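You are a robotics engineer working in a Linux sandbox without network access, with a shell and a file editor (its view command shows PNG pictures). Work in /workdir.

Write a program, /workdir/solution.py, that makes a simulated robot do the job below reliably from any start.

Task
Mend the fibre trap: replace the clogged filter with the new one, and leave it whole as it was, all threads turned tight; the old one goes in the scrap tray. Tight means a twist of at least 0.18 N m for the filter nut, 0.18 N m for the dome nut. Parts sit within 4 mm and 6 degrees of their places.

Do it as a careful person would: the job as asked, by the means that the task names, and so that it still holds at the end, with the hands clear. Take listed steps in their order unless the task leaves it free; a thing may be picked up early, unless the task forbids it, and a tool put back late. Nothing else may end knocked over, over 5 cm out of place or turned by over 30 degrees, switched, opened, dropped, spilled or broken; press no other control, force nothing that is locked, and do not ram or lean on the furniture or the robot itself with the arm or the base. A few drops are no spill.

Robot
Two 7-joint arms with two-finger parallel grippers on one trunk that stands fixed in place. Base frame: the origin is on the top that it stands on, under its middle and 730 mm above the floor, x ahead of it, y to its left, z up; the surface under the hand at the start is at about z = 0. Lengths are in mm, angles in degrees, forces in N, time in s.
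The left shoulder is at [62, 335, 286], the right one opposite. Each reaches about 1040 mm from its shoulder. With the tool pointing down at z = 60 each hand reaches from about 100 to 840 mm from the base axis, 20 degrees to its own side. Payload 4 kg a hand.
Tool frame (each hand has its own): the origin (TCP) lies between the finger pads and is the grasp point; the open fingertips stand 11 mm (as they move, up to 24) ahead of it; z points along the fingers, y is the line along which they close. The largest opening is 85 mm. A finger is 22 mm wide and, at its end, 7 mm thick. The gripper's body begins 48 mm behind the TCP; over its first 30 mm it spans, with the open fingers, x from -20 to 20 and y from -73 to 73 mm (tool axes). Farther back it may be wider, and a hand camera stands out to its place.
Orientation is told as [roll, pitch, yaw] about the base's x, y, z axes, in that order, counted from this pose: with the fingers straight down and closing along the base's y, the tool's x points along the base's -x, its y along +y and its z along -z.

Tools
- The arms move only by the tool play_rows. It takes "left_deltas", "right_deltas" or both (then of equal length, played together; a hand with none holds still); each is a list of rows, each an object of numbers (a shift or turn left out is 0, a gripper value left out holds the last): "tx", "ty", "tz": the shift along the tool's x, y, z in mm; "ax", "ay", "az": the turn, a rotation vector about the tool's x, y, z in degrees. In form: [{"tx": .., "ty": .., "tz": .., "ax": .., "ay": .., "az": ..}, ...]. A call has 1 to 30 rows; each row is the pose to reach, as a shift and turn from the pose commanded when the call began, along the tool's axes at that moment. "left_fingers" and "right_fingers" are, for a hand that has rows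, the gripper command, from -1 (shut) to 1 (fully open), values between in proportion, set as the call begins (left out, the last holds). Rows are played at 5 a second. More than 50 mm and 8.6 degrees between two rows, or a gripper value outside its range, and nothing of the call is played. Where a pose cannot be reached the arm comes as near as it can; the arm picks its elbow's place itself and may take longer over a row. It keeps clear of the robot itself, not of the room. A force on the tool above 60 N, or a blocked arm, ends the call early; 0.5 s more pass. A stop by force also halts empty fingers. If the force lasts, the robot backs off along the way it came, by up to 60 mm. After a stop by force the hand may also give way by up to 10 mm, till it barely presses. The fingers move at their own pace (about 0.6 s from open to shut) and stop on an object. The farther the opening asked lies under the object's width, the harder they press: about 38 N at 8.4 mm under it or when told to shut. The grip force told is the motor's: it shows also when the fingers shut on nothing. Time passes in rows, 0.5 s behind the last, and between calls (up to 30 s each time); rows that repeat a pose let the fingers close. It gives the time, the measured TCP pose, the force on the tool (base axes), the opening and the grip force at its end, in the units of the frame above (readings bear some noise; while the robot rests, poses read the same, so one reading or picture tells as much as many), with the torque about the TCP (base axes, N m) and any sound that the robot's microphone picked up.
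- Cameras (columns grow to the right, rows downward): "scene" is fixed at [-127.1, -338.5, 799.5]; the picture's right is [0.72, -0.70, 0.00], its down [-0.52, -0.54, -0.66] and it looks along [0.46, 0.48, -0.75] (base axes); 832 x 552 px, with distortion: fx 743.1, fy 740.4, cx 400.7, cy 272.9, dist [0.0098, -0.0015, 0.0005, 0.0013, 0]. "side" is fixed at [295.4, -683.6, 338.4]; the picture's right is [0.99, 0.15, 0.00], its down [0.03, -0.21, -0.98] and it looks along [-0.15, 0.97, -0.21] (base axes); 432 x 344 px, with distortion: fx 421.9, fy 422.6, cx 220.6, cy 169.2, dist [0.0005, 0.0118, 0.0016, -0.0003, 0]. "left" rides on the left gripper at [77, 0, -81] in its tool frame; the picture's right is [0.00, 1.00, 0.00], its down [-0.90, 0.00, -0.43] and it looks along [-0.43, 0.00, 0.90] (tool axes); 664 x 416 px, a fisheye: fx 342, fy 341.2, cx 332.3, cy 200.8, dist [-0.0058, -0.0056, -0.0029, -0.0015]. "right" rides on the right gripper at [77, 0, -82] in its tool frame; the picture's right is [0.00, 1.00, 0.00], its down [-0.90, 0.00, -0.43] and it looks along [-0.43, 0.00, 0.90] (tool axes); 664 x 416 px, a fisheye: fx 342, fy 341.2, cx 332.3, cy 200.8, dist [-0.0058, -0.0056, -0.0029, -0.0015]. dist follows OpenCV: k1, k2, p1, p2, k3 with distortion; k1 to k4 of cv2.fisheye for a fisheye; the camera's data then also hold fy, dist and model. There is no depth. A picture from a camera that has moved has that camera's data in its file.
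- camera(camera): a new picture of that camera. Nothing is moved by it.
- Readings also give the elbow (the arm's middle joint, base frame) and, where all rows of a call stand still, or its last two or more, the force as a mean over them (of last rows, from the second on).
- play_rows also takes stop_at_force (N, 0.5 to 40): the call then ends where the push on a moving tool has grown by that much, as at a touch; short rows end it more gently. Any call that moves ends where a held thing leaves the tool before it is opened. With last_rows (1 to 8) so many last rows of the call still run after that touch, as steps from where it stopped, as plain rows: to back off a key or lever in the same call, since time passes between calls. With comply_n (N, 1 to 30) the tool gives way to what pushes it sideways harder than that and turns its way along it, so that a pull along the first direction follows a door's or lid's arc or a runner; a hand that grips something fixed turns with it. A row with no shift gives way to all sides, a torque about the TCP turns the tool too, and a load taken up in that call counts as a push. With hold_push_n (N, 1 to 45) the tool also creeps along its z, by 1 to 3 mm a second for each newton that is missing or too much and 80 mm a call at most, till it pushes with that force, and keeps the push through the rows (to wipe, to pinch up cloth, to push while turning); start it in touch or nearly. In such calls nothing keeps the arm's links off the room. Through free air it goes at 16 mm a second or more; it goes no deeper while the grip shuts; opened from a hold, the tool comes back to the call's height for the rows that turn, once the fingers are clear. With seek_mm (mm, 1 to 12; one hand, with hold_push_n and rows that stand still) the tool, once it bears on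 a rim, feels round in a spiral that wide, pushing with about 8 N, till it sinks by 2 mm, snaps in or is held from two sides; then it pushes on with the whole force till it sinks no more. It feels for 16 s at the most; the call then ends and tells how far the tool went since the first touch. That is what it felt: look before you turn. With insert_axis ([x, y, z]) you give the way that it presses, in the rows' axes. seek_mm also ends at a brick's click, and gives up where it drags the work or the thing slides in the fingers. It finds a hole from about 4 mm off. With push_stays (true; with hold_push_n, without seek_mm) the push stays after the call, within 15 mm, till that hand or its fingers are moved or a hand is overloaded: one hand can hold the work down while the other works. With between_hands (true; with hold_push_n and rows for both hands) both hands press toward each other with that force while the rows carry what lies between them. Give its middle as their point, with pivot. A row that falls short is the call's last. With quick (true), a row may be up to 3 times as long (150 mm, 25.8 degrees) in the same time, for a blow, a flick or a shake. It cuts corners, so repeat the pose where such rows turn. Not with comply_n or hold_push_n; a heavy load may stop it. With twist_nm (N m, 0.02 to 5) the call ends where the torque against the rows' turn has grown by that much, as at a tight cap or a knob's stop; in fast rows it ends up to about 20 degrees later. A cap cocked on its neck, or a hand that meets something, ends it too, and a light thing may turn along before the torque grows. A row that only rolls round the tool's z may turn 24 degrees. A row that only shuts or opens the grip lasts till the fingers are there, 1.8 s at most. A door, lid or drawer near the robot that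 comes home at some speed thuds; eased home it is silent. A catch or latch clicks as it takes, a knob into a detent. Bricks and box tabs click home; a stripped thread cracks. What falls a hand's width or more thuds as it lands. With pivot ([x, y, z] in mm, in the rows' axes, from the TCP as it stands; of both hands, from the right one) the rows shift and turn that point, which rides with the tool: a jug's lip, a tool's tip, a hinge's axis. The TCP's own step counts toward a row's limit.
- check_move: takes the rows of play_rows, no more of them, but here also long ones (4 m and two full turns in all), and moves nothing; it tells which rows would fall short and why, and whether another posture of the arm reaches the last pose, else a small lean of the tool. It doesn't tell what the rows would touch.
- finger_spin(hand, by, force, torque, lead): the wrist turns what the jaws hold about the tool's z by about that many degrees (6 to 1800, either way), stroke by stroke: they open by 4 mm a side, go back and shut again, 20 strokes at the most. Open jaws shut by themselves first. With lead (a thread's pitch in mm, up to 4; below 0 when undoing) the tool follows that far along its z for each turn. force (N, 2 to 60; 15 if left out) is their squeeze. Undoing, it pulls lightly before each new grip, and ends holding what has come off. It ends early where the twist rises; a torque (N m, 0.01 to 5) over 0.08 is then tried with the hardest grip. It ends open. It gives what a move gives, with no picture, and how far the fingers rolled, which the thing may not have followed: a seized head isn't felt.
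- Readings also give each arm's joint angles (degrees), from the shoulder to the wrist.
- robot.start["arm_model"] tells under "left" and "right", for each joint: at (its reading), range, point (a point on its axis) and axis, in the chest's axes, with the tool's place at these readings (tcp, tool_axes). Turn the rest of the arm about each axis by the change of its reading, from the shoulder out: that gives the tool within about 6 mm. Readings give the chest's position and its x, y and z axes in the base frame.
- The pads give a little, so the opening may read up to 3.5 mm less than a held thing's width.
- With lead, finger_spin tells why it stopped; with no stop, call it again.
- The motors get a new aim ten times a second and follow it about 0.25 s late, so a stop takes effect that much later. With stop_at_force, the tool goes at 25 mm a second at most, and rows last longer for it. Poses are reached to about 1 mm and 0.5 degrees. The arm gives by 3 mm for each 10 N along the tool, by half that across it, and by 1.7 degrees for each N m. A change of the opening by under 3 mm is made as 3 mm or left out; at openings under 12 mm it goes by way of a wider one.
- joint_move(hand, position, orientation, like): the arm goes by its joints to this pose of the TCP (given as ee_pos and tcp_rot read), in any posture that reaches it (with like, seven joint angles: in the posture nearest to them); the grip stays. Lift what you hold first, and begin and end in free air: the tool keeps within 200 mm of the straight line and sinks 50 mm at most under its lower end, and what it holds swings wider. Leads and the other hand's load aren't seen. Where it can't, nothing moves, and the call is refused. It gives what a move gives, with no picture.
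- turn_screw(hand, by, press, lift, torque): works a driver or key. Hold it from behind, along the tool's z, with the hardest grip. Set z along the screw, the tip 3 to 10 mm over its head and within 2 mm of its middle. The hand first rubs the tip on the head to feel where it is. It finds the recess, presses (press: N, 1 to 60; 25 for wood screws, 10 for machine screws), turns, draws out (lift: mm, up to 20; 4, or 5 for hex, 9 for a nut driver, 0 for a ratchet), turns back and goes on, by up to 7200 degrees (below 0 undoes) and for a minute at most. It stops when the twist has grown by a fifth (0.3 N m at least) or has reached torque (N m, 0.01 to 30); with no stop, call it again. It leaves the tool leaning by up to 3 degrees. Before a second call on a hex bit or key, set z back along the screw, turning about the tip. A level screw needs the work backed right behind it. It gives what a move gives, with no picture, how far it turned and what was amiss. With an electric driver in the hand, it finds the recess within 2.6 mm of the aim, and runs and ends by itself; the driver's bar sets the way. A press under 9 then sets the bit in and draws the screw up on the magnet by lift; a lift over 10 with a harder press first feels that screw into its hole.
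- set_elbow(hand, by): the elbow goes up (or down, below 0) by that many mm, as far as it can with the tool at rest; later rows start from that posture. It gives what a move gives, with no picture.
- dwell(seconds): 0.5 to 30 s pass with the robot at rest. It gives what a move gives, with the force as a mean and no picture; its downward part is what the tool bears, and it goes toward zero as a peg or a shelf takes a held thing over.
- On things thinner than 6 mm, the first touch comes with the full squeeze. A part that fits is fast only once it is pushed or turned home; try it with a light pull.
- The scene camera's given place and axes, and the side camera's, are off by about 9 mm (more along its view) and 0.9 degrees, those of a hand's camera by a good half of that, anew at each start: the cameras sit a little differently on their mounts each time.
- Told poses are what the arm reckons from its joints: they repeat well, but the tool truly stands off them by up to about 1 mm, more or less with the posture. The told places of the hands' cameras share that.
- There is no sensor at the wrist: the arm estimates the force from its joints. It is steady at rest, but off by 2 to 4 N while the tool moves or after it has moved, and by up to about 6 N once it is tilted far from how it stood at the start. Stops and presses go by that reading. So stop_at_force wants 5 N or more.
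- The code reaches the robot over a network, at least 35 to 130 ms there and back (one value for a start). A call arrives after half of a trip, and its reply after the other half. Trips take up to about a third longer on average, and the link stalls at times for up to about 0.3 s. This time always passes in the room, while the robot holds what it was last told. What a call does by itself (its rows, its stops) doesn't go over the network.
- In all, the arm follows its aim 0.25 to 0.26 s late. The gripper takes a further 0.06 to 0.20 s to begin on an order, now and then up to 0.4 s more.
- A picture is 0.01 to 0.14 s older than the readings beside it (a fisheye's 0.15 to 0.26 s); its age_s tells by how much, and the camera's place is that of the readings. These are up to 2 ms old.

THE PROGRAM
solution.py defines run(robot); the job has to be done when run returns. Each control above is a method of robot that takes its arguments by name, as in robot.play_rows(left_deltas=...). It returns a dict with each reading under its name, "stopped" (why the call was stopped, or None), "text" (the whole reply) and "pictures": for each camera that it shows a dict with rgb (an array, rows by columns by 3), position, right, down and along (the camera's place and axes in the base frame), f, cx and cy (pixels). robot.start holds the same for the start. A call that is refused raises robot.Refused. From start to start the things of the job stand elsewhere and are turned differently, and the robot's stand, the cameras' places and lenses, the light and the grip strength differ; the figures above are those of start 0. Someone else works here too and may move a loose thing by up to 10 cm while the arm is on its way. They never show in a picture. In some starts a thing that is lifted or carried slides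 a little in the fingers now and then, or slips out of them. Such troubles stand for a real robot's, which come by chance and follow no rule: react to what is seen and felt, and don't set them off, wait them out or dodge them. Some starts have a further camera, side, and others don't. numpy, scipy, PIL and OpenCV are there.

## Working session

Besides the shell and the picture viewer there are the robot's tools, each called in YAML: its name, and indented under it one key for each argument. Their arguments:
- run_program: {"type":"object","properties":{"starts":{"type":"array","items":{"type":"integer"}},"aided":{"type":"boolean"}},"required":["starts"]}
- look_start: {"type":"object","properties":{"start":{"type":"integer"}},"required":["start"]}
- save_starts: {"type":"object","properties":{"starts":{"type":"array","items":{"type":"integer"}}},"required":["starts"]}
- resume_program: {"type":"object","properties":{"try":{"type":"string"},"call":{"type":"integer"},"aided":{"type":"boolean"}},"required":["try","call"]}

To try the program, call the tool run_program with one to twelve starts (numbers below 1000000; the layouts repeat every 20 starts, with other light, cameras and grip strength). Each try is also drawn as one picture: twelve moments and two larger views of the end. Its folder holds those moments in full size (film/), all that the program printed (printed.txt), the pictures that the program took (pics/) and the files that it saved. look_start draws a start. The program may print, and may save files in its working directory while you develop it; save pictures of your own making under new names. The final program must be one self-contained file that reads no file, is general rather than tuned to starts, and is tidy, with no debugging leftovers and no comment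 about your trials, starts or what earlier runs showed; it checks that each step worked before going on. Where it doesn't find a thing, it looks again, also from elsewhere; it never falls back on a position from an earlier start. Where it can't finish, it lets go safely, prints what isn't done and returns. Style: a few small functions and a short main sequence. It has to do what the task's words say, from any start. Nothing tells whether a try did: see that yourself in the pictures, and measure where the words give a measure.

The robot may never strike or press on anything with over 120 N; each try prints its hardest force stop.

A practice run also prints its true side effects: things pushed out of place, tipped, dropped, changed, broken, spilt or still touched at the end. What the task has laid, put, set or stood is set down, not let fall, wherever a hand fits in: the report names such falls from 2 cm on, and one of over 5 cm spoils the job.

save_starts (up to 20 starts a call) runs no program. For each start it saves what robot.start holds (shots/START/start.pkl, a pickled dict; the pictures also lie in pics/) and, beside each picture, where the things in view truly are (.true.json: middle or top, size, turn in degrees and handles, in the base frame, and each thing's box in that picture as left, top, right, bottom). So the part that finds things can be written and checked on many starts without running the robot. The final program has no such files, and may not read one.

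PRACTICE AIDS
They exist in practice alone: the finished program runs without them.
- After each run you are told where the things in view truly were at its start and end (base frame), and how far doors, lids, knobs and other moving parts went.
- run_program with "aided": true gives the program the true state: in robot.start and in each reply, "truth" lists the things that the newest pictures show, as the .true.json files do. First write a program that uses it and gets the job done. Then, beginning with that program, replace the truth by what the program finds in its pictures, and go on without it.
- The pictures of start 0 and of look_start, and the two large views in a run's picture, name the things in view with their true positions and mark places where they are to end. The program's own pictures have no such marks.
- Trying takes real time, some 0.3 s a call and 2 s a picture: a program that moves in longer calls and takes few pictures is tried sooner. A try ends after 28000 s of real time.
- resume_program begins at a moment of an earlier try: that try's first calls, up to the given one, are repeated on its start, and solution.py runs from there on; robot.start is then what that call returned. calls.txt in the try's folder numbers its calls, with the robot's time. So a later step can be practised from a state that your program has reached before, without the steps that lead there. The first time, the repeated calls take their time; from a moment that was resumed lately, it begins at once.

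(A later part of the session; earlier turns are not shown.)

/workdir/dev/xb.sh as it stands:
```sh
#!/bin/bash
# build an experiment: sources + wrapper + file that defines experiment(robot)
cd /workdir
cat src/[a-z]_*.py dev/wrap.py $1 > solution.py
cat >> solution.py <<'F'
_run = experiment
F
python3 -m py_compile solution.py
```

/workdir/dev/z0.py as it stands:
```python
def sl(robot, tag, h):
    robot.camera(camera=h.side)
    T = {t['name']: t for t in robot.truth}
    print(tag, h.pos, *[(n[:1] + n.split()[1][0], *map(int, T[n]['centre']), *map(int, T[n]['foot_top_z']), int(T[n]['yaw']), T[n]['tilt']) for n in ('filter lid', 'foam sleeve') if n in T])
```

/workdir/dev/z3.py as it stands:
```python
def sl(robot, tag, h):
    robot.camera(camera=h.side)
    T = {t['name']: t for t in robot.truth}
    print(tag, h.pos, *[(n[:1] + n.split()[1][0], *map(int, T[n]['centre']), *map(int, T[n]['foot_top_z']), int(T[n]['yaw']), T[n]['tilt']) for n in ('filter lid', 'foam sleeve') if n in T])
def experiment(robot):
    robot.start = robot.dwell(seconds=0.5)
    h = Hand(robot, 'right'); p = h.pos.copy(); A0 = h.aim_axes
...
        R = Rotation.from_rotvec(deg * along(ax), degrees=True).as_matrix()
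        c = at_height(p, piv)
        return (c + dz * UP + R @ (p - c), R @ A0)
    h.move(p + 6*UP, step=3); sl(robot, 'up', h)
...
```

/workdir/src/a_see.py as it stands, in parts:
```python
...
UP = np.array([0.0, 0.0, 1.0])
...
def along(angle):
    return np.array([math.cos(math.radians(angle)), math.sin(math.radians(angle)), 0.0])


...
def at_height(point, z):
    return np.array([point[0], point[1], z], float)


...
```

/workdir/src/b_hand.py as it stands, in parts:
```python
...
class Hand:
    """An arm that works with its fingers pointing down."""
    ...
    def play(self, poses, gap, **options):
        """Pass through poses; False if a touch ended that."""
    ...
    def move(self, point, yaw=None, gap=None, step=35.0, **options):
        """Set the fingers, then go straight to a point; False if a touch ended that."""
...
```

```bash
cd /workdir && cat dev/z0.py > dev/z3.py; cat >> dev/z3.py <<'EOF'
def experiment(robot):
    robot.start = robot.dwell(seconds=0.5)
    h = Hand(robot, 'right'); p = h.pos.copy(); A0 = h.aim_axes
    def tilt(ax, deg, dz, piv=91.0):
        R = Rotation.from_rotvec(deg * along(ax), degrees=True).as_matrix()
        c = at_height(p, piv)
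        return (c + dz * UP + R @ (p - c), R @ A0)
    h.move(p + 6*UP, step=3); sl(robot, 'up', h)
    for ax, deg in ((90, 3), (270, 3), (90, 4), (270, 4), (90, 5), (270, 5), (90, 6), (270, 6), (0, 0)):
        h.play([tilt(ax, 0, 6), tilt(ax, deg / 2, 6), tilt(ax, deg, 6)], None); sl(robot, 'tilt %d %d' % (ax, deg), h)
EOF
dev/xb.sh dev/z3.py
```

```text
(no output)
```

resume_program:
  try: "018_start26"
  call: 502
  aided: true

```text
start 26: the program ran to its end; ended at 1115 s after 21 calls; force stops 0; side effects: ft disc is still touched; picture: runs/036_start26/film.png
truly, at the start (base frame, mm): new filter middle [62.0, -156.0, 34.0], turned -102.0 degrees; foam sleeve middle [237.0, -70.0, 51.0], turned -90.0 degrees; filter lid middle [237.0, -70.0, 92.0], turned -90.0 degrees; trap dome middle [237.0, -70.0, 106.0], turned -90.0 degrees; filter nut middle [237.0, -70.0, 105.0], turned -90.0 degrees; dome nut middle [237.0, 18.0, 63.0], turned -90.0 degrees; dome nut middle [237.0, -158.0, 63.0], turned -90.0 degrees; scrap tray top [322.0, 246.0, 4.0], turned -67.0 degrees; fibre trap leaflet middle [510.0, -71.0, 133.0], turned -89.0 degrees; scrap tray middle [322.0, 246.0, 15.0], turned -67.0 degrees; clamp bar middle [247.0, -427.0, 21.0], turned 0.0 degrees; clamp bar middle [247.0, -475.0, 21.0], turned 0.0 degrees; heating strip middle [247.0, -520.0, 19.0], turned 0.0 degrees; strip holder middle [247.0, -493.0, 9.0], turned -90.0 degrees; insulating bar middle [247.0, -562.0, 25.0], turned 0.0 degrees
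truly, at the end (base frame, mm): new filter middle [62.0, -156.0, 34.0], turned -102.0 degrees; foam sleeve middle [236.0, -70.0, 57.0], turned -89.0 degrees; filter lid middle [238.0, -70.0, 98.0], turned -89.0 degrees; trap dome middle [148.0, 141.0, 56.0], turned -15.0 degrees; filter nut middle [220.0, -269.0, 7.0], turned 84.0 degrees; dome nut middle [310.0, 100.0, 7.0], turned -7.0 degrees; dome nut middle [290.0, -250.0, 7.0], turned 25.0 degrees; scrap tray top [322.0, 246.0, 4.0], turned -67.0 degrees; fibre trap leaflet middle [510.0, -71.0, 133.0], turned -89.0 degrees; scrap tray middle [322.0, 246.0, 15.0], turned -67.0 degrees; clamp bar middle [247.0, -427.0, 21.0], turned 0.0 degrees; clamp bar middle [247.0, -475.0, 21.0], turned 0.0 degrees; strip holder middle [247.0, -493.0, 9.0], turned -90.0 degrees
up [237.6 -70.3 120.5] ('fl', 238, -70, 98, 91, 104, -90, 0) ('fs', 237, -70, 57, 22, 91, -90, 0)
tilt 90 3 [239.  -70.4 120.3] ('fl', 238, -70, 98, 90, 105, -90, 2) ('fs', 236, -70, 57, 21, 92, -90, 2)
tilt 270 3 [235.5 -70.4 120.3] ('fl', 237, -70, 98, 90, 106, -90, 3) ('fs', 238, -70, 57, 21, 93, -90, 3)
tilt 90 4 [239.1 -70.4 120.8] ('fl', 238, -70, 98, 90, 106, -90, 2) ('fs', 236, -70, 57, 22, 93, -90, 2)
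tilt 270 4 [235.2 -70.2 120.4] ('fl', 237, -70, 98, 90, 106, -90, 3) ('fs', 238, -70, 57, 21, 92, -90, 3)
tilt 90 5 [239.4 -70.3 120.2] ('fl', 238, -70, 98, 90, 106, -90, 2) ('fs', 236, -70, 57, 21, 93, -90, 2)
tilt 270 5 [235.  -70.  119.9] ('fl', 237, -70, 97, 89, 105, -90, 3) ('fs', 238, -70, 56, 20, 92, -90, 3)
tilt 90 6 [239.6 -70.2 120.8] ('fl', 238, -70, 98, 90, 106, -89, 2) ('fs', 236, -70, 57, 22, 93, -89, 2)
tilt 270 6 [234.5 -70.3 119.9] ('fl', 237, -70, 97, 90, 105, -89, 3) ('fs', 238, -70, 57, 21, 92, -89, 3)
tilt 0 0 [237.6 -70.4 120.5] ('fl', 238, -70, 98, 90, 106, -89, 2) ('fs', 236, -70, 57, 22, 93, -89, 2)
calls 21 t 1115.2 cpu 0
```

```bash
cd /workdir && for r in 034 035 036; do echo "## $r"; grep "^#" runs/${r}_start26/log.txt | grep -v camera | sed 's/ j\[.*//' | cut -c1-150; done; head -c 1500 runs/036_start26/calls.txt | tail -c 300; tail -5 runs/036_start26/calls.txt | cut -c1-400; ls runs/036_start26/pics | tail -12
```

```text
## 034
#2 t1106.0 R 10x[-0.1, 0.0, -30.0, 0.0]  -> [237.7, -70.6, 144.5] [0.0, -0.1, -90.0] F[0.4, 0.1, -0.7] Tz -0.03 gap 24.0/33.5
#4 t1107.2 R 3x[0.4, 2.0, 0.3, 0.0] {'stop_at_force': 12} -> [239.6, -70.1, 144.2] [0.0, -0.1, -90.1] F[0.7, 0.1, -0.2] Tz 0.08 gap 24.0/33.8
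#6 t1108.2 R 2x[0.0, 2.0, 0.0, 0.0] {'stop_at_force': 12} -> [241.3, -69.8, 144.4] [-0.2, -0.1, -90.0] F[-1.2, -0.4, 0.5] Tz 0.12 gap 24.0/33.6
#8 t1109.2 R 2x[0.0, 2.0, 0.0, 0.0] {'stop_at_force': 12} -> [243.5, -70.1, 144.9] [-0.3, -0.1, -90.0] F[-1.3, -0.2, 1.8] Tz 0.04 gap 24.0/33.8
#10 t1110.4 R 3x[0.0, 3.0, 0.0, 0.0] {'stop_at_force': 12} -> [246.6, -70.1, 144.5] [-0.3, -0.1, -90.0] F[-1.3, 0.4, 0.9] Tz 0.08 gap 24.0/33.9
#12 t1111.6 R 3x[0.0, 3.0, 0.0, 0.0] {'stop_at_force': 12} -> [249.1, -69.8, 144.8] [-0.3, 0.0, -90.1] F[-1.2, -0.5, 3.3] Tz 0.17 gap 24.0/33.2
#14 t1113.0 R 4x[0.0, 4.0, 0.0, 0.0] {'stop_at_force': 12} -> [252.5, -70.0, 145.0] [-0.4, 0.0, -90.1] F[-2.0, 0.0, 4.1] Tz 0.12 gap 24.0/34.3
#16 t1115.2 R 8x[-0.0, -16.0, 0.0, 0.0]  -> [238.0, -70.4, 143.8] [0.3, 0.1, -90.0] F[1.6, 1.2, -1.0] Tz 0.03 gap 24.0/33.8
#18 t1116.2 R 2x[0.0, 0.0, -4.0, 0.0]  -> [238.1, -70.0, 148.2] [0.0, 0.1, -90.1] F[0.4, 0.3, -1.2] Tz -0.01 gap 24.0/33.8
## 035
#2 t1104.4 R 2x[-0.0, 0.0, -6.0, 0.0]  -> [237.6, -70.3, 120.2] [0.0, -0.1, -90.0] F[0.1, 1.2, 0.1] Tz -0.17 gap 24.0/33.5
#4 t1105.4 R 2x[-1.5, 0.0, 0.0, -0.0]  -> [237.9, -71.8, 120.7] [0.0, 3.0, -90.0] F[-0.8, 0.7, -0.2] Tz 0.03 gap 24.0/33.5
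#6 t1106.4 R 2x[-1.0, -0.0, 0.0, 0.0]  -> [237.5, -72.6, 120.3] [0.1, 4.9, -90.0] F[-2.3, 3.8, -0.6] Tz 0.08 gap 24.0/34.1
#8 t1107.4 R 2x[2.5, 0.0, 0.1, -0.0]  -> [237.6, -70.5, 120.8] [-0.3, 0.0, -90.0] F[-1.1, 2.7, 1.7] Tz 0.03 gap 24.0/33.8
#10 t1108.4 R 2x[1.5, 0.0, 0.0, -0.0]  -> [237.6, -69.0, 120.6] [-0.2, -2.7, -90.0] F[-0.4, 0.8, 1.7] Tz 0.05 gap 24.0/33.7
#12 t1109.4 R 2x[1.0, 0.0, 0.0, -0.0]  -> [237.5, -68.2, 120.6] [-0.2, -5.2, -90.0] F[-1.4, -1.5, 2.7] Tz -0.04 gap 24.0/33.3
#14 t1110.4 R 2x[-2.5, -0.0, 0.1, 0.0]  -> [237.5, -70.4, 120.7] [-0.1, 0.0, -90.0] F[-2.3, 2.5, 0.9] Tz 0.06 gap 24.0/33.6
#16 t1111.4 R 2x[0.0, 2.5, 0.1, -0.0]  -> [239.4, -70.2, 120.2] [-4.8, -0.1, -89.9] F[-3.0, 1.4, 2.2] Tz 0.12 gap 24.0/33.5
#18 t1112.5 R 2x[0.0, -2.5, 0.1, 0.0]  -> [237.9, -70.4, 120.4] [-0.2, 0.0, -89.9] F[-1.5, 2.1, -0.3] Tz 0.05 gap 24.0/33.9
#20 t1113.5 R 2x[0.0, -2.5, 0.1, 0.0]  -> [235.0, -70.5, 120.6] [4.9, 0.0, -89.9] F[-1.2, 0.7, 0.9] Tz 0.01 gap 24.0/34.0
#22 t1114.5 R 2x[0.0, 2.5, 0.1, -0.0]  -> [237.9, -70.3, 120.6] [0.0, 0.1, -89.8] F[-0.6, 1.2, 1.8] Tz 0.06 gap 24.0/33.7
## 036
#2 t1104.4 R 2x[-0.0, 0.0, -6.0, 0.0]  -> [237.6, -70.3, 120.5] [0.0, -0.1, -90.0] F[0.2, 1.2, 0.4] Tz -0.13 gap 24.0/33.5
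#4 t1105.6 R 3x[0.0, 1.2, 0.0, -0.0]  -> [239.0, -70.4, 120.3] [-2.8, -0.1, -90.1] F[-2.0, 0.2, 1.0] Tz 0.05 gap 24.0/33.5
#6 t1106.8 R 3x[0.0, -2.4, 0.1, 0.0]  -> [235.5, -70.4, 120.3] [2.5, 0.0, -90.0] F[-2.2, 0.8, 0.3] Tz 0.11 gap 24.0/34.2
#8 t1108.0 R 3x[0.0, 2.8, 0.2, -0.0]  -> [239.1, -70.4, 120.8] [-3.6, 0.2, -90.0] F[-1.7, 0.0, -0.3] Tz 0.14 gap 24.0/33.7
#10 t1109.2 R 3x[0.0, -3.2, 0.2, 0.0]  -> [235.2, -70.2, 120.4] [3.3, 0.2, -90.0] F[0.2, -0.3, 0.6] Tz 0.06 gap 24.0/33.1
#12 t1110.4 R 3x[0.0, 3.6, 0.3, -0.0]  -> [239.4, -70.3, 120.2] [-4.6, 0.1, -89.9] F[-2.1, 0.8, -0.1] Tz -0.02 gap 24.0/34.2
#14 t1111.6 R 3x[0.0, -4.0, 0.4, 0.0]  -> [235.0, -70.0, 119.9] [4.4, -0.1, -89.9] F[-3.2, 1.5, 0.6] Tz 0.11 gap 24.0/34.4
#16 t1112.8 R 3x[0.0, 4.4, 0.4, -0.0]  -> [239.6, -70.2, 120.8] [-5.5, -0.2, -90.0] F[-3.0, 1.9, 0.2] Tz 0.07 gap 24.0/33.9
#18 t1114.0 R 3x[0.0, -4.8, 0.5, 0.0]  -> [234.5, -70.3, 119.9] [5.2, 0.0, -90.1] F[-3.2, 2.1, 1.9] Tz 0.03 gap 24.0/33.7
#20 t1115.2 R 3x[0.0, 2.4, 0.1, -0.0]  -> [237.6, -70.4, 120.5] [0.1, 0.0, -90.0] F[-1.9, 1.9, -0.1] Tz 0.05 gap 24.0/34.2
ws
67 130.4 s play_rows
68 131.6 s play_rows
69 132.6 s dwell
70 132.6 s camera
71 133.4 s play_rows
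72 134.2 s play_rows
73 134.9 s play_rows
74 135.6 s play_rows
75 136.4 s play_rows
76 138.1 s play_rows
77 138.9 s play_rows
78 139.6 s play_rows
79 140.4 s play_rows
80 141.1 s play_rows
81 141.9 s519 1112.8 s camera
520 1114.0 s play_rows
521 1114.0 s camera
522 1115.2 s play_rows
523 1115.2 s camera
568_right.json
568_right.png
570_right.json
570_right.png
572_right.json
572_right.png
574_right.json
574_right.png
576_right.json
576_right.png
578_right.json
578_right.png
```

```bash
cd /workdir && ls && ls dev src && ls runs | tail -30 && wc -l src/*.py && cat dev/build.sh dev/rb.sh dev/lg.sh dev/xb.sh dev/ed.py dev/wrap.py
```

```text
__pycache__
dev
pics
runs
shots
solution.py
src
start0
dev:
arm0.py
build.sh
cam.py
ed.py
lg.sh
lib.py
m.png
m1.png
m2.png
mont.py
rb.sh
scenes0.png
scenes12.png
scenes18.png
scenes6.png
see0.py
spy.py
summ.py
t1.py
t2.py
t3.py
t4.py
tw.py
wrap.py
x0.py
x1.py
x2.py
x3.py
x4.py
x5.py
x6.py
x7.py
x8.py
x9.py
xb.sh
y1.py
y2.py
y3.py
y4.py
y5.py
y6.py
y7.py
y8.py
y9.py
z0.py
z1.py
z2.py
z3.py
zoom.py

src:
a_see.py
b_hand.py
c_job.py
018_start26
019_start26
020_start26
021_start26
022_start26
023_start26
024_start26
025_start26
026_start26
027_start26
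028_start26
029_start26
030_start26
031_start26
032_start26
033_start40
033_start41
033_start42
033_start43
033_start44
033_start45
033_start47
033_start48
033_start49
033_start50
033_start51
033_start52
034_start26
035_start26
036_start26
  297 src/a_see.py
  129 src/b_hand.py
  515 src/c_job.py
  941 total
#!/bin/bash
cd /workdir
cat src/[a-z]_*.py > solution.py
if [ "$1" = dev ]; then cat dev/wrap.py >> solution.py; fi
if [ "$1" = survey ]; then sed 's/^STOP_AFTER_SURVEY = False/STOP_AFTER_SURVEY = True/' dev/wrap.py >> solution.py; fi
python3 -m py_compile solution.py && wc -l solution.py
#!/bin/bash
# build for resuming a run at a step: rb.sh RUN CALL [extra.py]
cd /workdir
cat src/[a-z]_*.py dev/wrap.py > solution.py
echo "STATE, BASE = pickle.loads(zlib.decompress(base64.b64decode('$(base64 -w0 runs/$1/state_$2.z)'))), $2 + 1" >> solution.py
[ -n "$3" ] && cat $3 >> solution.py
python3 -m py_compile solution.py
#!/bin/bash
# lg.sh RUN FROM-PATTERN [LINES] [WIDTH]: the log from a pattern on, without bystanders' truth
awk -v p="$2" 'index($0,p){f=1} f' /workdir/runs/$1/log.txt | grep -v "truth \(scrap\|fibre\|cla\|str\|hea\|ins\)\| camera \|<< choose\|watch r\|<< watch\|locate r 115.*q 0\.[0-4]\|<< locate.*False" | sed 's/ j\[.*//; s/'"'"'//g; s/stop_at_force/saf/' | head -${3:-60} | cut -c1-${4:-170}
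#!/bin/bash
# build an experiment: sources + wrapper + file that defines experiment(robot)
cd /workdir
cat src/[a-z]_*.py dev/wrap.py $1 > solution.py
cat >> solution.py <<'F'
_run = experiment
F
python3 -m py_compile solution.py
import re
def setdef(path, name, text):
    """replace a top-level def (or method) by name"""
    s = open(path).read()
    m = re.search(r'^( *)def %s\(' % name, s, re.M); ind = m[1]
    e = re.search(r'\n\n+(?= {0,%d}[^\s])' % len(ind), s[m.end():])
    end = m.end() + e.start() if e else len(s.rstrip('\n'))
    open(path, 'w').write(s[:m.start()] + text.strip('\n') + s[end:])
def sub(path, a, b):
    s = open(path).read(); assert s.count(a) == 1, (s.count(a), a)
    open(path, 'w').write(s.replace(a, b))
A, B, C = '/workdir/src/a_see.py', '/workdir/src/b_hand.py', '/workdir/src/c_job.py'


# ================================================================== development wrapper
import sys, time, pickle, traceback
LOG = open('log.txt', 'w', buffering=1)
np.set_printoptions(precision=2, suppress=True, linewidth=200)
def log(*a): print(*a, file=LOG)
NAMES = {id(v): k for k, v in list(globals().items()) if isinstance(v, Kind)}
TRUE = dict(DOME_NUT='dome nut', FILTER_NUT='filter nut', LID='filter lid', SLEEVE='foam sleeve', OLD_FILTER='clogged filter', NEW_FILTER='new filter', DOME='trap dome', NECK='trap dome', TRAY='scrap tray')
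class Spy:
    def __init__(self, robot):
        self.r = robot; self.start = robot.start; self.Refused = robot.Refused; self.n = 0; self.seen = {}; self.truth = []; self.t = 0
        self.things(robot.start)
    def things(self, rep):
        if rep.get('truth') is None: return
        self.truth = [t for t in rep['truth'] if 'centre' in t]
        for t in self.truth:
            key = (t['name'], tuple(t['centre']), t['yaw'] if 'nut' not in t['name'] else 0, t['tilt'])
            if key not in self.seen:
                self.seen[key] = 1
                log('      truth', t['name'], t['centre'], 'yaw', t['yaw'], 'tilt', t['tilt'], t['foot_top_z'])
    def __getattr__(self, name):
        f = getattr(self.r, name)
        def call(**kw):
            self.n += 1
            try: rep = f(**kw)
            except self.r.Refused as e:
                log('#%d %s REFUSED %s' % (self.n, name, e)); raise
            self.t = rep.get('t', self.t)
            h = kw.get('hand') or ('left' if 'left_deltas' in kw else 'right')
            if name == 'dwell': pass
            elif name == 'camera': log('#%d camera %s' % (self.n, kw['camera']))
            else:
                rows = kw.get(h+'_deltas')
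                o = {k: (round(v, 2) if isinstance(v, float) else v) for k, v in kw.items() if not k.endswith('_deltas') and k not in ('hand', 'like', 'position', 'orientation')}
                if h+'_fingers' in o: o['gap'] = round((kw[h+'_fingers']+1)*42.5, 1); del o[h+'_fingers']
                d = '' if not rows else '%dx' % len(rows) + str([round(rows[-1].get(k, 0), 1) for k in ('tx', 'ty', 'tz', 'az')])
                log('#%d t%s %s %s%s %s -> %s %s F%s Tz %s gap %s/%s j%s' % (self.n, rep.get('t'), h[0].upper(), '' if rows else name, d, o or '', rep.get(h+'_ee_pos'), rep.get(h+'_tcp_rot'), rep.get(h+'_force'), (rep.get(h+'_ft_torque') or [0]*3)[2], rep.get(h+'_finger_gap'), rep.get(h+'_grasp_force'), [int(rep[h+'_joint angles'][k]) for k in (2, 3, 6)] if h+'_joint angles' in rep else ''))
            if name != 'camera':
                for l in rep['text'].split('\n'):
                    if l.strip() and not (l.startswith(('left_', 'right_', 'chest', 't:')) or 'joints allow' in l): log('      |', l)
            self.things(rep)
            return rep
        return call
SPY = None
def brief(x):
    if isinstance(x, Part): return x.name
    if isinstance(x, Hand): return x.side
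    if isinstance(x, (list, tuple)): return '[' + ' '.join(brief(v) for v in x[:4]) + ']'
    if isinstance(x, (float, np.floating)): return '%.2f' % x
    if isinstance(x, (np.ndarray, int, bool, str, np.bool_)): return str(x).replace('\n', '')
    return '.'
def traced(name, before=True):
    f = globals()[name]
    def g(*a, **k):
        if before: log('>>', name, *[brief(x) for x in a], '@%d' % SPY.n)
        t = time.process_time()
        try: r = f(*a, **k)
        except Trouble as e:
            log('!!', name, e, '@%d' % SPY.n); raise
        if r is not None or not before: log('<<', name, *([] if before else [brief(x) for x in a]), '=', brief(r), 'cpu %.1f' % (time.process_time()-t))
        return r
    g.__name__ = name
    globals()[name] = g
for n in ('survey', 'remove', 'scrap', 'refit', 'recover', 'approach', 'search', 'straddle', 'lift', 'set_down', 'insert', 'unscrew', 'tighten', 'lift_lid'):
    if n in globals(): traced(n)
for n in ('choose', 'calibrate', 'find_marks', 'watch', 'locate', 'draw_tight'):
    if n in globals(): traced(n, False)
def nearest_truth(kind, place):
    T = [t for t in SPY.truth if t['name'] == TRUE.get(NAMES.get(id(kind)))]
    if not T: return ''
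    t = min(T, key=lambda t: apart(np.array(t['centre']), place))
    return 'err %s tyaw %s tilt %s' % (place - [*t['centre'][:2], t['foot_top_z'][0]], t['yaw'], t['tilt'])
_sightings = sightings
def sightings(view, kind, place, reach, yaws=(0.0,), count=1):
    for s in _sightings(view, kind, place, reach, yaws, count):
        who = sys._getframe(1).f_code.co_name
        if who == 'sight': who = sys._getframe(2).f_code.co_name
        if who not in ('calibrate', 'find_marks') and (reach < 400 or s.quality > 0.55):
            log('   see', NAMES.get(id(kind)), who, 'r', reach, s.place, 'yaw %.1f q %.2f' % (s.yaw, s.quality), 'd', s.place - place, nearest_truth(kind, s.place))
        yield s
_check_load = check_load
def check_load(hand):
    look = hand.look; keep = []
    hand.look = lambda: keep.append(look()) or keep[0]
    try: _check_load(hand)
    finally: del hand.look
    p, y, q = fit(keep[0], hand.load.kind, hand.held, hand.yaw + hand.skew, 3.0)
    log('   load', hand.load.name, 'hang', hand.hang, 'skew %.2f' % wrap(hand.skew), 'free', (p - hand.pos) @ hand.axes, 'share %.2f' % q, 'gap', hand.gap)
_survey = survey
def survey(bench):
    _survey(bench)
    pickle.dump(dict(centre=bench.centre, ears=bench.ears, open=bench.open_table.clip(0, 255).astype(np.uint8), tray=(bench.tray.place, bench.tray.yaw), new=bench.new_filter.place,
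                     mounts=[h.mount for h in bench.hands], marks=[h.marks for h in bench.hands]), open('survey.pkl', 'wb'))
    if STOP_AFTER_SURVEY: raise SystemError
survey.__name__ = 'survey'
STOP_AFTER_SURVEY = False
import zlib, base64
def parts_of(b): return [b.old_filter, b.new_filter, b.tray, *b.covers]
def dump_state(bench, step, part):
    st = dict(step=step.__name__, part=part[0].name if part else None, centre=bench.centre, ears=bench.ears, dome_room=bench.dome_room,
              open=None if bench.open_table is None else bench.open_table.clip(-12, 240).round().astype(np.int16),
              hand=bench.hand and bench.hand.side, parts=[(p.loose, p.place, p.yaw) for p in parts_of(bench)],
              hands=[(h.mount, h.marks, h.aim, h.aim_axes) for h in bench.hands])
    open('state_%d.z' % (SPY.n + BASE), 'wb').write(zlib.compress(pickle.dumps(st)))
STATE, BASE = None, 0
_attempt = attempt
def attempt(bench, step, *part):
    global STATE
    if STATE and step.__name__ in ('recover', 'withdraw'): STATE = None
    if STATE:
        if step.__name__ == 'survey':
            bench.centre, bench.ears, bench.dome_room, bench.open_table = STATE['centre'], STATE['ears'], STATE['dome_room'], STATE['open'].astype(float)
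            for p, v in zip(parts_of(bench), STATE['parts']): p.loose, p.place, p.yaw = v
            for h, v in zip(bench.hands, STATE['hands']):
                h.mount, h.marks = v[:2]
                if len(v) > 2: h.aim, h.aim_axes = v[2:]
                if h.side == STATE['hand']: bench.hand = h
            return True
        if (step.__name__, part[0].name) != (STATE['step'], STATE['part']): return True
        STATE = None
    log('== STEP', step.__name__, *[p.name for p in part], '@%d' % (SPY.n + BASE))
    dump_state(bench, step, part)
    return _attempt(bench, step, *part)
_run = run
def run(robot):
    global SPY
    if STATE: robot.start = robot.dwell(seconds=0.5)
    SPY = Spy(robot)
    try: _run(SPY)
    except SystemError: pass
    except Exception:
        log(traceback.format_exc()); print(traceback.format_exc()[-500:])
    print('calls', SPY.n, 't', SPY.t, 'cpu %.0f' % time.process_time())
```

```bash
cd /workdir && cat src/a_see.py
```

```text
"""Replace the filter of the fibre trap. Lengths are in mm, angles in degrees, in the base frame."""
import math
from dataclasses import dataclass
from itertools import combinations, product

import cv2
import numpy as np
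from numpy.linalg import norm
from scipy.optimize import least_squares
from scipy.spatial.transform import Rotation

UP = np.array([0.0, 0.0, 1.0])


class Trouble(Exception):
    """A step has not worked."""


def require(condition, complaint):
    if not condition:
        raise Trouble(complaint)


def along(angle):
    return np.array([math.cos(math.radians(angle)), math.sin(math.radians(angle)), 0.0])


def bearing(vector):
    return np.degrees(np.arctan2(vector[..., 1], vector[..., 0]))


def apart(a, b):
    return norm((a - b)[..., :2], axis=-1)


def wrap(angle, period=360):
    return (angle + period / 2) % period - period / 2


def spin(angle):
    return Rotation.from_euler("z", angle, degrees=True).as_matrix()


def at_height(point, z):
    return np.array([point[0], point[1], z], float)


# ------------------------------------------------------------------ the parts

def circle(radius, z, x=0.0, foot=False):
    """Edge points as rows of x, y, z, normal and a flag for edges seen only from their own side."""
    normals = [along(a) for a in np.linspace(0, 360, int(24 + 3 * radius), endpoint=False)]
    return np.array([[*(radius * n + [x, 0, z]), *n, foot] for n in normals])


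def both_ends(edges):
    return np.vstack([edges, np.multiply(edges, [-1, -1, 1, -1, -1, 1, 1])])


def dome_outline():
    ear = [[x, 12 * s, z, 0, s, 0, z == 0] for x in range(60, 100, 2) for s in (-1, 1) for z in (0, 6)]
    ear += [[101, y, 6, 1, 0, 0, False] for y in range(-10, 11, 2)]
    return np.vstack([both_ends([*ear, *circle(3.9, 6, STUD)]), circle(17, 111), circle(56, 0, foot=True)])


def tray_outline():
    return both_ends([[x, 55, 30, 0, 1, 0, False] for x in range(-50, 51, 2)]
                     + [[65, y, 30, 1, 0, 0, False] for y in range(-40, 41, 2)])


PAINTS = {
    "black": lambda r, g, b: (g < 0.55) & (r < 1.3 * g + 0.03) & (b < 1.5 * g + 0.03),
    "yellow": lambda r, g, b: (b < 0.55 * g) & (r < 1.6 * g),
    "blue": lambda r, g, b: b > 1.7 * r,
    "red": lambda r, g, b: (r > 2 * g) & (r > 2 * b) & (r > 0.2),
    "pale": lambda r, g, b: (g > 0.3) & (abs(r - g) < 0.15 * g) & (abs(b - g) < 0.2 * g),
    "dull": lambda r, g, b: (g < 0.8) & (r < 1.5 * g) & (b < 1.3 * g),
}


@dataclass(frozen=True, eq=False)
class Kind:
    """What a part is like. A part's place is the middle of its underside."""
    outline: np.ndarray     # its edges
    paint: tuple            # colour of the top face, and the two radii between which it shows
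    radius: float
    height: float
    seat: float = 0.0       # height of its place in the whole trap
    entry: float = 0.0      # height of its place where it meets what guides it there
    hold: float = 0.0       # height of the grasp point over its place
    width: float = 0.0      # between the pads
    squeeze: float = 0.0    # opening asked to hold it
    thread: float = 0.0     # length of thread that a nut runs down


STUD = 88.0                 # from the rod to each stud
PITCH = 1.0
FILTER_OUTLINE = np.vstack([circle(22, 68), circle(12, 68)])
DOME_NUT = Kind(np.vstack([circle(12.1, 14), circle(3.35, 14), circle(12.6, 0, foot=True)]), ("black", 5, 10),
                radius=13, height=14, seat=56, entry=70, hold=28, width=25, thread=6)
FILTER_NUT = Kind(np.vstack([circle(13.1, 14), circle(3.35, 14), circle(13.6, 0, foot=True)]), ("yellow", 5, 11),
                  radius=14, height=14, seat=98, entry=112, hold=28, width=27, thread=6)
LID = Kind(np.vstack([circle(29, 3), circle(12, 13), circle(3.5, 13)]), ("dull", 5, 10),
           radius=29, height=13, seat=85, entry=112, hold=29.5, width=24)
SLEEVE = Kind(np.vstack([circle(28.5, 69), circle(7.5, 69)]), ("blue", 10, 25),
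              radius=28.5, height=69, seat=16, entry=82, hold=68, width=57, squeeze=53)
OLD_FILTER = Kind(FILTER_OUTLINE, ("dull", 14, 20), radius=22, height=68, seat=14, entry=30, hold=66, width=44)
NEW_FILTER = Kind(FILTER_OUTLINE, ("pale", 14, 20), radius=22, height=68, seat=14, entry=30, hold=66, width=44)
DOME = Kind(dome_outline(), (), radius=56, height=111, seat=50, entry=70, hold=108, width=34)
NECK = Kind(circle(17, 111), (), radius=17, height=111, seat=50)
BRIM = Kind(SLEEVE.outline[SLEEVE.outline[:, 0] < -18], (), radius=28.5, height=69)     # seen past a raised lid
TRAY = Kind(tray_outline(), ("red", 25, 45), radius=80, height=30)
MARKS = (DOME_NUT, DOME_NUT, NECK)      # what shows where the trap's two studs and its rod stand


# ------------------------------------------------------------------ seeing

class View:
    """A hand camera's picture, in colours relative to the table's, and where it was taken."""

    def __init__(self, picture, mount):
        self.lens = picture
        u, _, vt = np.linalg.svd(np.array([picture[k] for k in ("right", "down", "along")], float))
        self.told_eye, self.told_axes = np.array(picture["position"], float), u @ vt
        self.correct(mount)
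        rgb = cv2.GaussianBlur(picture["rgb"].astype(np.float32), (0, 0), 0.7)
        colours = rgb[::4, ::4].reshape(-1, 3)
        light = colours.sum(1)
        self.image = rgb / np.median(colours[light >= np.percentile(light, 60)], axis=0)

    def correct(self, mount):
        """Allow for the camera's shift and turn on its mount."""
        self.eye = self.told_eye + mount[:3] @ self.told_axes
        self.axes = Rotation.from_rotvec(mount[3:], degrees=True).as_matrix() @ self.told_axes

    def ray(self, point):
        return self.axes @ (point - self.eye)

    def sample(self, points):
        """The colours seen at a grid of points; black outside the picture."""
        x, y, z = np.moveaxis((points - self.eye) @ self.axes.T, -1, 0)
        off = np.hypot(x, y) + 1e-9
        angle = np.arctan2(off, z)
        scale = angle * np.polyval([*self.lens["dist"][3::-1], 1], np.minimum(angle, 1.3) ** 2) / off
        u = self.lens["f"] * x * scale + self.lens["cx"]
        v = self.lens["fy"] * y * scale + self.lens["cy"]
        return cv2.remap(self.image, u.astype(np.float32), v.astype(np.float32), cv2.INTER_CUBIC).clip(0)

    def plan(self, centre, half):
        """The level plane round a point as seen from straight above, at a pixel to the mm."""
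        return self.sample(centre + grid(half))


@dataclass
class Sighting:
    place: np.ndarray
    yaw: float
    quality: float          # share of the outline that lies on edges, times the share of right colour


def grid(half):
    x, y = np.meshgrid(*2 * [np.arange(-half, half + 1.0)])
    return np.dstack([x, y, 0 * x])


def slopes(plan):
    light = np.log(plan + 0.15)
    return [cv2.Sobel(light, cv2.CV_32F, *order, scale=1 / 8) for order in ((1, 0), (0, 1))]


def painted(plan, paint):
    return PAINTS[paint](*np.moveaxis(plan, -1, 0))


def turned(outline, yaw):
    return outline[:, :3] @ spin(yaw).T, outline[:, 3:6] @ spin(yaw).T


def match(view, kind, place, reach, yaws=(0.0,)):
    """For each yaw, a map round a place of how well the edges and the colour there agree with such a part."""
    size = int(apart(kind.outline[:, :3], UP).max() + 2)
    half = reach + size
    score = np.zeros((len(yaws), 2 * half + 1, 2 * half + 1), np.float32)
    for z in np.unique(kind.outline[:, 2]):
        gx, gy = slopes(view.plan(place + z * UP, half))
        energy = (gx * gx + gy * gy).sum(2) + 0.03 ** 2
        edges = (gx * gx - gy * gy).sum(2) / energy, (2 * gx * gy).sum(2) / energy
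        for layer, yaw in zip(score, yaws):
            points, normals = turned(kind.outline[kind.outline[:, 2] == z], yaw)
            (x, y, _), (nx, ny, _) = (points + size).round().astype(int).T, normals.T
            for seen, wanted in zip(edges, (nx * nx - ny * ny, 2 * nx * ny)):
                kernel = np.zeros((2 * size + 1, 2 * size + 1))
                np.add.at(kernel, (y, x), wanted / len(kind.outline))
                layer += cv2.filter2D(seen, -1, kernel)
    if kind.paint:
        paint, inner, outer = kind.paint
        ring = abs(norm(grid(outer), axis=2) - (inner + outer) / 2) <= (outer - inner) / 2
        face = painted(view.plan(place + kind.height * UP, half), paint)
        score *= cv2.filter2D(face.astype(np.float32), -1, ring / ring.sum())
    return score[:, size:-size, size:-size]


def fit(view, kind, place, yaw=0.0, z_slack=0.01):
    """Lay the part's outline on the edges near it: its place, its yaw and the share of edges met."""
    place, z = np.array(place, float), place[2]
    steps = np.arange(-16, 17) / 4
    for span in (2.5, 2.0, 1.5, 1.2, 1.2):
        points, normals = turned(kind.outline, yaw)
        sight = place + points - view.eye
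        outward = (normals * sight).sum(1)
        seen = (kind.outline[:, 6] == 0) | (outward < 0)
        pixel = norm(sight, axis=1, keepdims=True) / view.lens["f"]
        profile = view.sample((place + points)[:, None] + (pixel * steps)[..., None] * normals[:, None])
        edge = 4 * norm(np.gradient(profile, axis=1), axis=2)
        crest = (edge[:, 1:-1] >= edge[:, :-2]) & (edge[:, 1:-1] > edge[:, 2:])
        k = 1 + (crest * edge[:, 1:-1] * np.exp(-0.5 * (steps[1:-1] / span) ** 2)).argmax(1)
        a, b, c = (edge[np.arange(len(k)), k + d] for d in (-1, 0, 1))
        found = steps[k] + np.clip((a - c) / np.minimum(a - 2 * b + c, -1e-9), -1, 1) / 8
        trust = seen * b ** 2 / (b ** 2 + (0.08 * (profile.mean((1, 2)) + 0.15)) ** 2)
        effect = np.c_[normals[:, :2], -outward / sight[:, 2],
                       np.radians(np.cross(points, normals)[:, 2])] / pixel
        prior, shift = np.array([1e-3, 1e-3, z_slack ** -2, 1e-3]), np.zeros(4)
        for _ in range(6):
            miss = found - effect @ shift
            weighted = effect.T * trust / (1 + (miss / (0.4 * span)) ** 2) ** 2
            shift = np.linalg.solve(weighted @ effect + np.diag(prior),
                                    weighted @ found + prior * [0, 0, z - place[2], 0])
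        place, yaw = place + shift[:3], yaw + shift[3]
    return place, yaw, float((trust * (abs(miss) < 1)).sum() / seen.sum())


def sightings(view, kind, place, reach, yaws=(0.0,), count=1):
    """The likeliest such parts within reach of a place and at its height."""
    maps, places = match(view, kind, place, reach, yaws), place + grid(reach)
    score = np.where(apart(places, place) <= reach, maps.max(0), -1)
    for _ in range(count):
        k = np.unravel_index(score.argmax(), score.shape)
        spot, yaw, share = fit(view, kind, places[k], yaws[maps[:, k[0], k[1]].argmax()])
        yield Sighting(spot, yaw, math.sqrt(share * max(score[k], 0)))
        score[apart(places, places[k]) < 20] = -1


def sight(view, kind, place, reach, yaws=(0.0,)):
    return next(sightings(view, kind, place, reach, yaws))


def find_marks(view, near):
    """Two black nuts at the studs' distance with the dome's neck between them, the left one first."""
    best, marks = 0.3, None
    for a, b in combinations(sightings(view, DOME_NUT, at_height(near, DOME_NUT.seat), 300, count=8), 2):
        if abs(apart(a.place, b.place) - 2 * STUD) < 10:
            neck = sight(view, NECK, at_height((a.place + b.place) / 2, NECK.seat), 10)
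            quality = min(a.quality, b.quality, neck.quality)
            if quality > best:
                best, marks = quality, np.array([*sorted((a.place, b.place), key=lambda p: -p[1]), neck.place])
    return marks


def calibrate(views, marks):
    """The camera's error on its mount and the marks' places, from pictures of them taken all round."""
    tops = np.outer([kind.height for kind in MARKS], UP)

    def misfit(guess):
        spots = np.c_[guess[6:].reshape(-1, 2), marks[:, 2]] + tops
        for view in views:
            view.correct(guess[:6])
        return np.concatenate([guess[:3] * 0.06, guess[3:6] * 0.5, [apart(*spots[:2]) - 2 * STUD]]
                              + [view.ray(spots[k]) - ray * norm(spots[k] - view.eye) for view, k, ray in rays])

    guess = np.r_[np.zeros(6), marks[:, :2].ravel()]
    for reach in (18, 6, 3):
        rays = []
        for view, k in product(views, range(3)):
            seen = sight(view, MARKS[k], marks[k], reach)
            if seen.quality > 0.4:
                ray = view.ray(seen.place + tops[k])
                rays.append((view, k, ray / norm(ray)))
        guess = least_squares(misfit, guess, loss="cauchy", f_scale=0.5).x
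        misses = norm(misfit(guess)[7:].reshape(-1, 3), axis=1)
        marks = np.c_[guess[6:].reshape(-1, 2), marks[:, 2]]
    require((misses < 1).sum() >= 1.5 * len(views), "the pictures of the trap do not agree")
    return guess[:6], marks


def bare_table(view, centre, half):
    """A mask round a point on the table of the wide areas that are seen to be bare."""
    plan = view.plan(centre, half)
    gx, gy = slopes(cv2.GaussianBlur(plan, (0, 0), 1.0))
    room = distances((np.hypot(gx, gy).mean(2) < 0.025) & painted(plan, "pale"))
    areas = cv2.connectedComponents((room > 12).astype(np.uint8))[1]
    return distances(~np.isin(areas, areas[room > 55]), edge=True) <= 12


def distances(mask, edge=False):
    """How far each point of a mask lies inside it."""
    padded = np.pad(mask, 1, constant_values=edge).astype(np.uint8)
    return cv2.distanceTransform(padded, cv2.DIST_L2, 5)[1:-1, 1:-1]
```

```bash
cd /workdir && cat src/b_hand.py
```

```text
# ------------------------------------------------------------------ one arm

FINGERS = 24.0              # from the TCP to the fingertips
NEAREST, STRETCH = 266.0, 715.0     # from the shoulder: to the TCP in plan, and to the wrist
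WRIST = 310.0               # from the wrist to the TCP


def tool_axes(roll, pitch, yaw):
    return Rotation.from_euler("xyz", [roll, pitch, yaw], degrees=True).as_matrix() @ np.diag([-1.0, 1.0, -1.0])


class Hand:
    """An arm that works with its fingers pointing down."""

    def __init__(self, robot, side):
        self.robot, self.side = robot, side
        self.shoulder = np.array([62.0, 335.0 if side == "left" else -335.0, 286.0])
        self.mount = np.zeros(6)    # its camera's error
        self.marks = None           # where it sees the studs and the rod
        self.load = None            # the part in its fingers
        self.hang, self.skew = np.zeros(3), 0.0     # that part's place and yaw, from the tool's
        self.read(robot.start)
        self.aim, self.aim_axes = self.pos, self.axes

    def read(self, reply):
        self.pos = np.array(reply[self.side + "_ee_pos"], float)
        self.axes = tool_axes(*reply[self.side + "_tcp_rot"])
        self.yaw = reply[self.side + "_tcp_rot"][2]
        self.gap = reply[self.side + "_finger_gap"]
        self.twist = reply[self.side + "_ft_torque"][2]
        self.swivel = reply[self.side + "_joint angles"][2]

    @property
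    def aim_yaw(self):
        return float(bearing(-self.aim_axes[:, 0]))

    @property
    def held(self):
        """The place of the part in its fingers, or else of the TCP."""
        return self.pos + self.axes @ self.hang if self.load else self.pos

    def holds(self, kind):
        return max(kind.width - 5, kind.squeeze + 1.5) < self.gap < kind.width + 5

    def middle(self, point):
        """The yaw at which the wrist is in the middle of its range."""
        return bearing(point - self.shoulder) + 180

    def wound(self, point, yaw):
        return self.middle(point) + wrap(yaw - self.middle(point))

    def farthest(self, z):
        return math.sqrt(STRETCH ** 2 - (z + WRIST - self.shoulder[2]) ** 2)

    def within_reach(self, point):
        out = apart(point, self.shoulder)
        return point + (np.clip(out, NEAREST, self.farthest(point[2])) - out) * along(bearing(point - self.shoulder))

    def play(self, poses, gap, **options):
        """Pass through poses; False if a touch ended that."""
        rows = []
        for point, axes in poses:
            turn = Rotation.from_matrix(self.aim_axes.T @ axes).as_rotvec(degrees=True)
            rows.append(dict(zip(("tx", "ty", "tz", "ax", "ay", "az"),
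                                 map(float, [*(point - self.aim) @ self.aim_axes, *turn]))))
        if gap is not None:
            options[self.side + "_fingers"] = gap / 42.5 - 1
        reply = self.robot.play_rows(**{self.side + "_deltas": rows}, **options)
        self.read(reply)
        stopped, short = reply["stopped"] or "", "out of reach" in reply["text"]
        far = norm(poses[-1][0] - self.aim) > 25
        self.aim, self.aim_axes = (self.pos, self.axes) if stopped or short else poses[-1]
        if far or "hold_push_n" in options:
            self.aim = self.pos
        require("left the tool" not in stopped, "it slipped out of the fingers")
        require(not short, "the arm does not reach")
        require(not stopped or "stop_at_force" in options or "hold_push_n" in options, stopped)
        return not stopped

    def move(self, point, yaw=None, gap=None, step=35.0, **options):
        """Set the fingers, then go straight to a point; False if a touch ended that."""
        start = self.wound(self.aim, self.aim_yaw)
        turn = 0.0 if yaw is None else self.wound(point, yaw) - start
        count = math.ceil(max(norm(point - self.aim) / step, abs(turn) / 8, 1))
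        shares = [0] * (0 if gap is None else 3) + [(k + 1) / count for k in range(count)]
        poses = [(self.within_reach(self.aim + s * (point - self.aim)), tool_axes(0, 0, start + s * turn))
                 for s in shares]
        return all(self.play(poses[k:k + 20], gap, **options) for k in range(0, len(poses), 20))

    def feel(self, point, step=5.0, force=10.0):
        """Go slowly toward a point; False if a touch ended that."""
        return self.move(point, step=step, stop_at_force=force)

    def grip(self, gap):
        self.play([(self.aim, self.aim_axes)] * 2, gap)

    def seek(self):
        """Feel round for the hole under the held part, and push it in."""
        self.play([(self.aim, self.aim_axes)] * 2, None, hold_push_n=8, seek_mm=5)

    def settle(self, place, yaw):
        """Bring the held part, or else the TCP, exactly over a place."""
        for _ in range(8):
            miss = at_height(place - self.held, 0)
            if norm(miss) < 0.4 and abs(wrap(yaw - self.yaw)) < 0.3:
                break
            self.move(self.aim + 0.6 * miss, self.aim_yaw + 0.6 * wrap(yaw - self.yaw))

    def jump(self, point, orientation, like):
        reply = self.robot.joint_move(hand=self.side, position=[float(v) for v in point],
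                                      orientation=[float(v) for v in orientation], like=[float(v) for v in like])
        self.read(reply)
        self.aim, self.aim_axes = (self.pos, self.axes) if reply["stopped"] else (point, tool_axes(*orientation))
        require(not reply["stopped"], reply["stopped"])

    def swing(self, point, yaw):
        """Go by the joints to a point in free air, with the elbow up."""
        sign, middle = np.sign(self.shoulder[1]), self.middle(point)
        self.jump(point, [0, 0, wrap(yaw)], [sign * (180 - middle), 15, 0, 105, 0, 60, sign * wrap(middle - yaw)])

    def rest(self):
        """Raise the arm out of the other one's way."""
        self.jump(self.shoulder + [420, 0, 514], [0, 65, 180], [0, -5, 0, 50, 0, 70, 0])

    def look(self):
        self.read(self.robot.dwell(seconds=0.5))
        return View(self.robot.camera(camera=self.side)["pictures"][self.side], self.mount)
```

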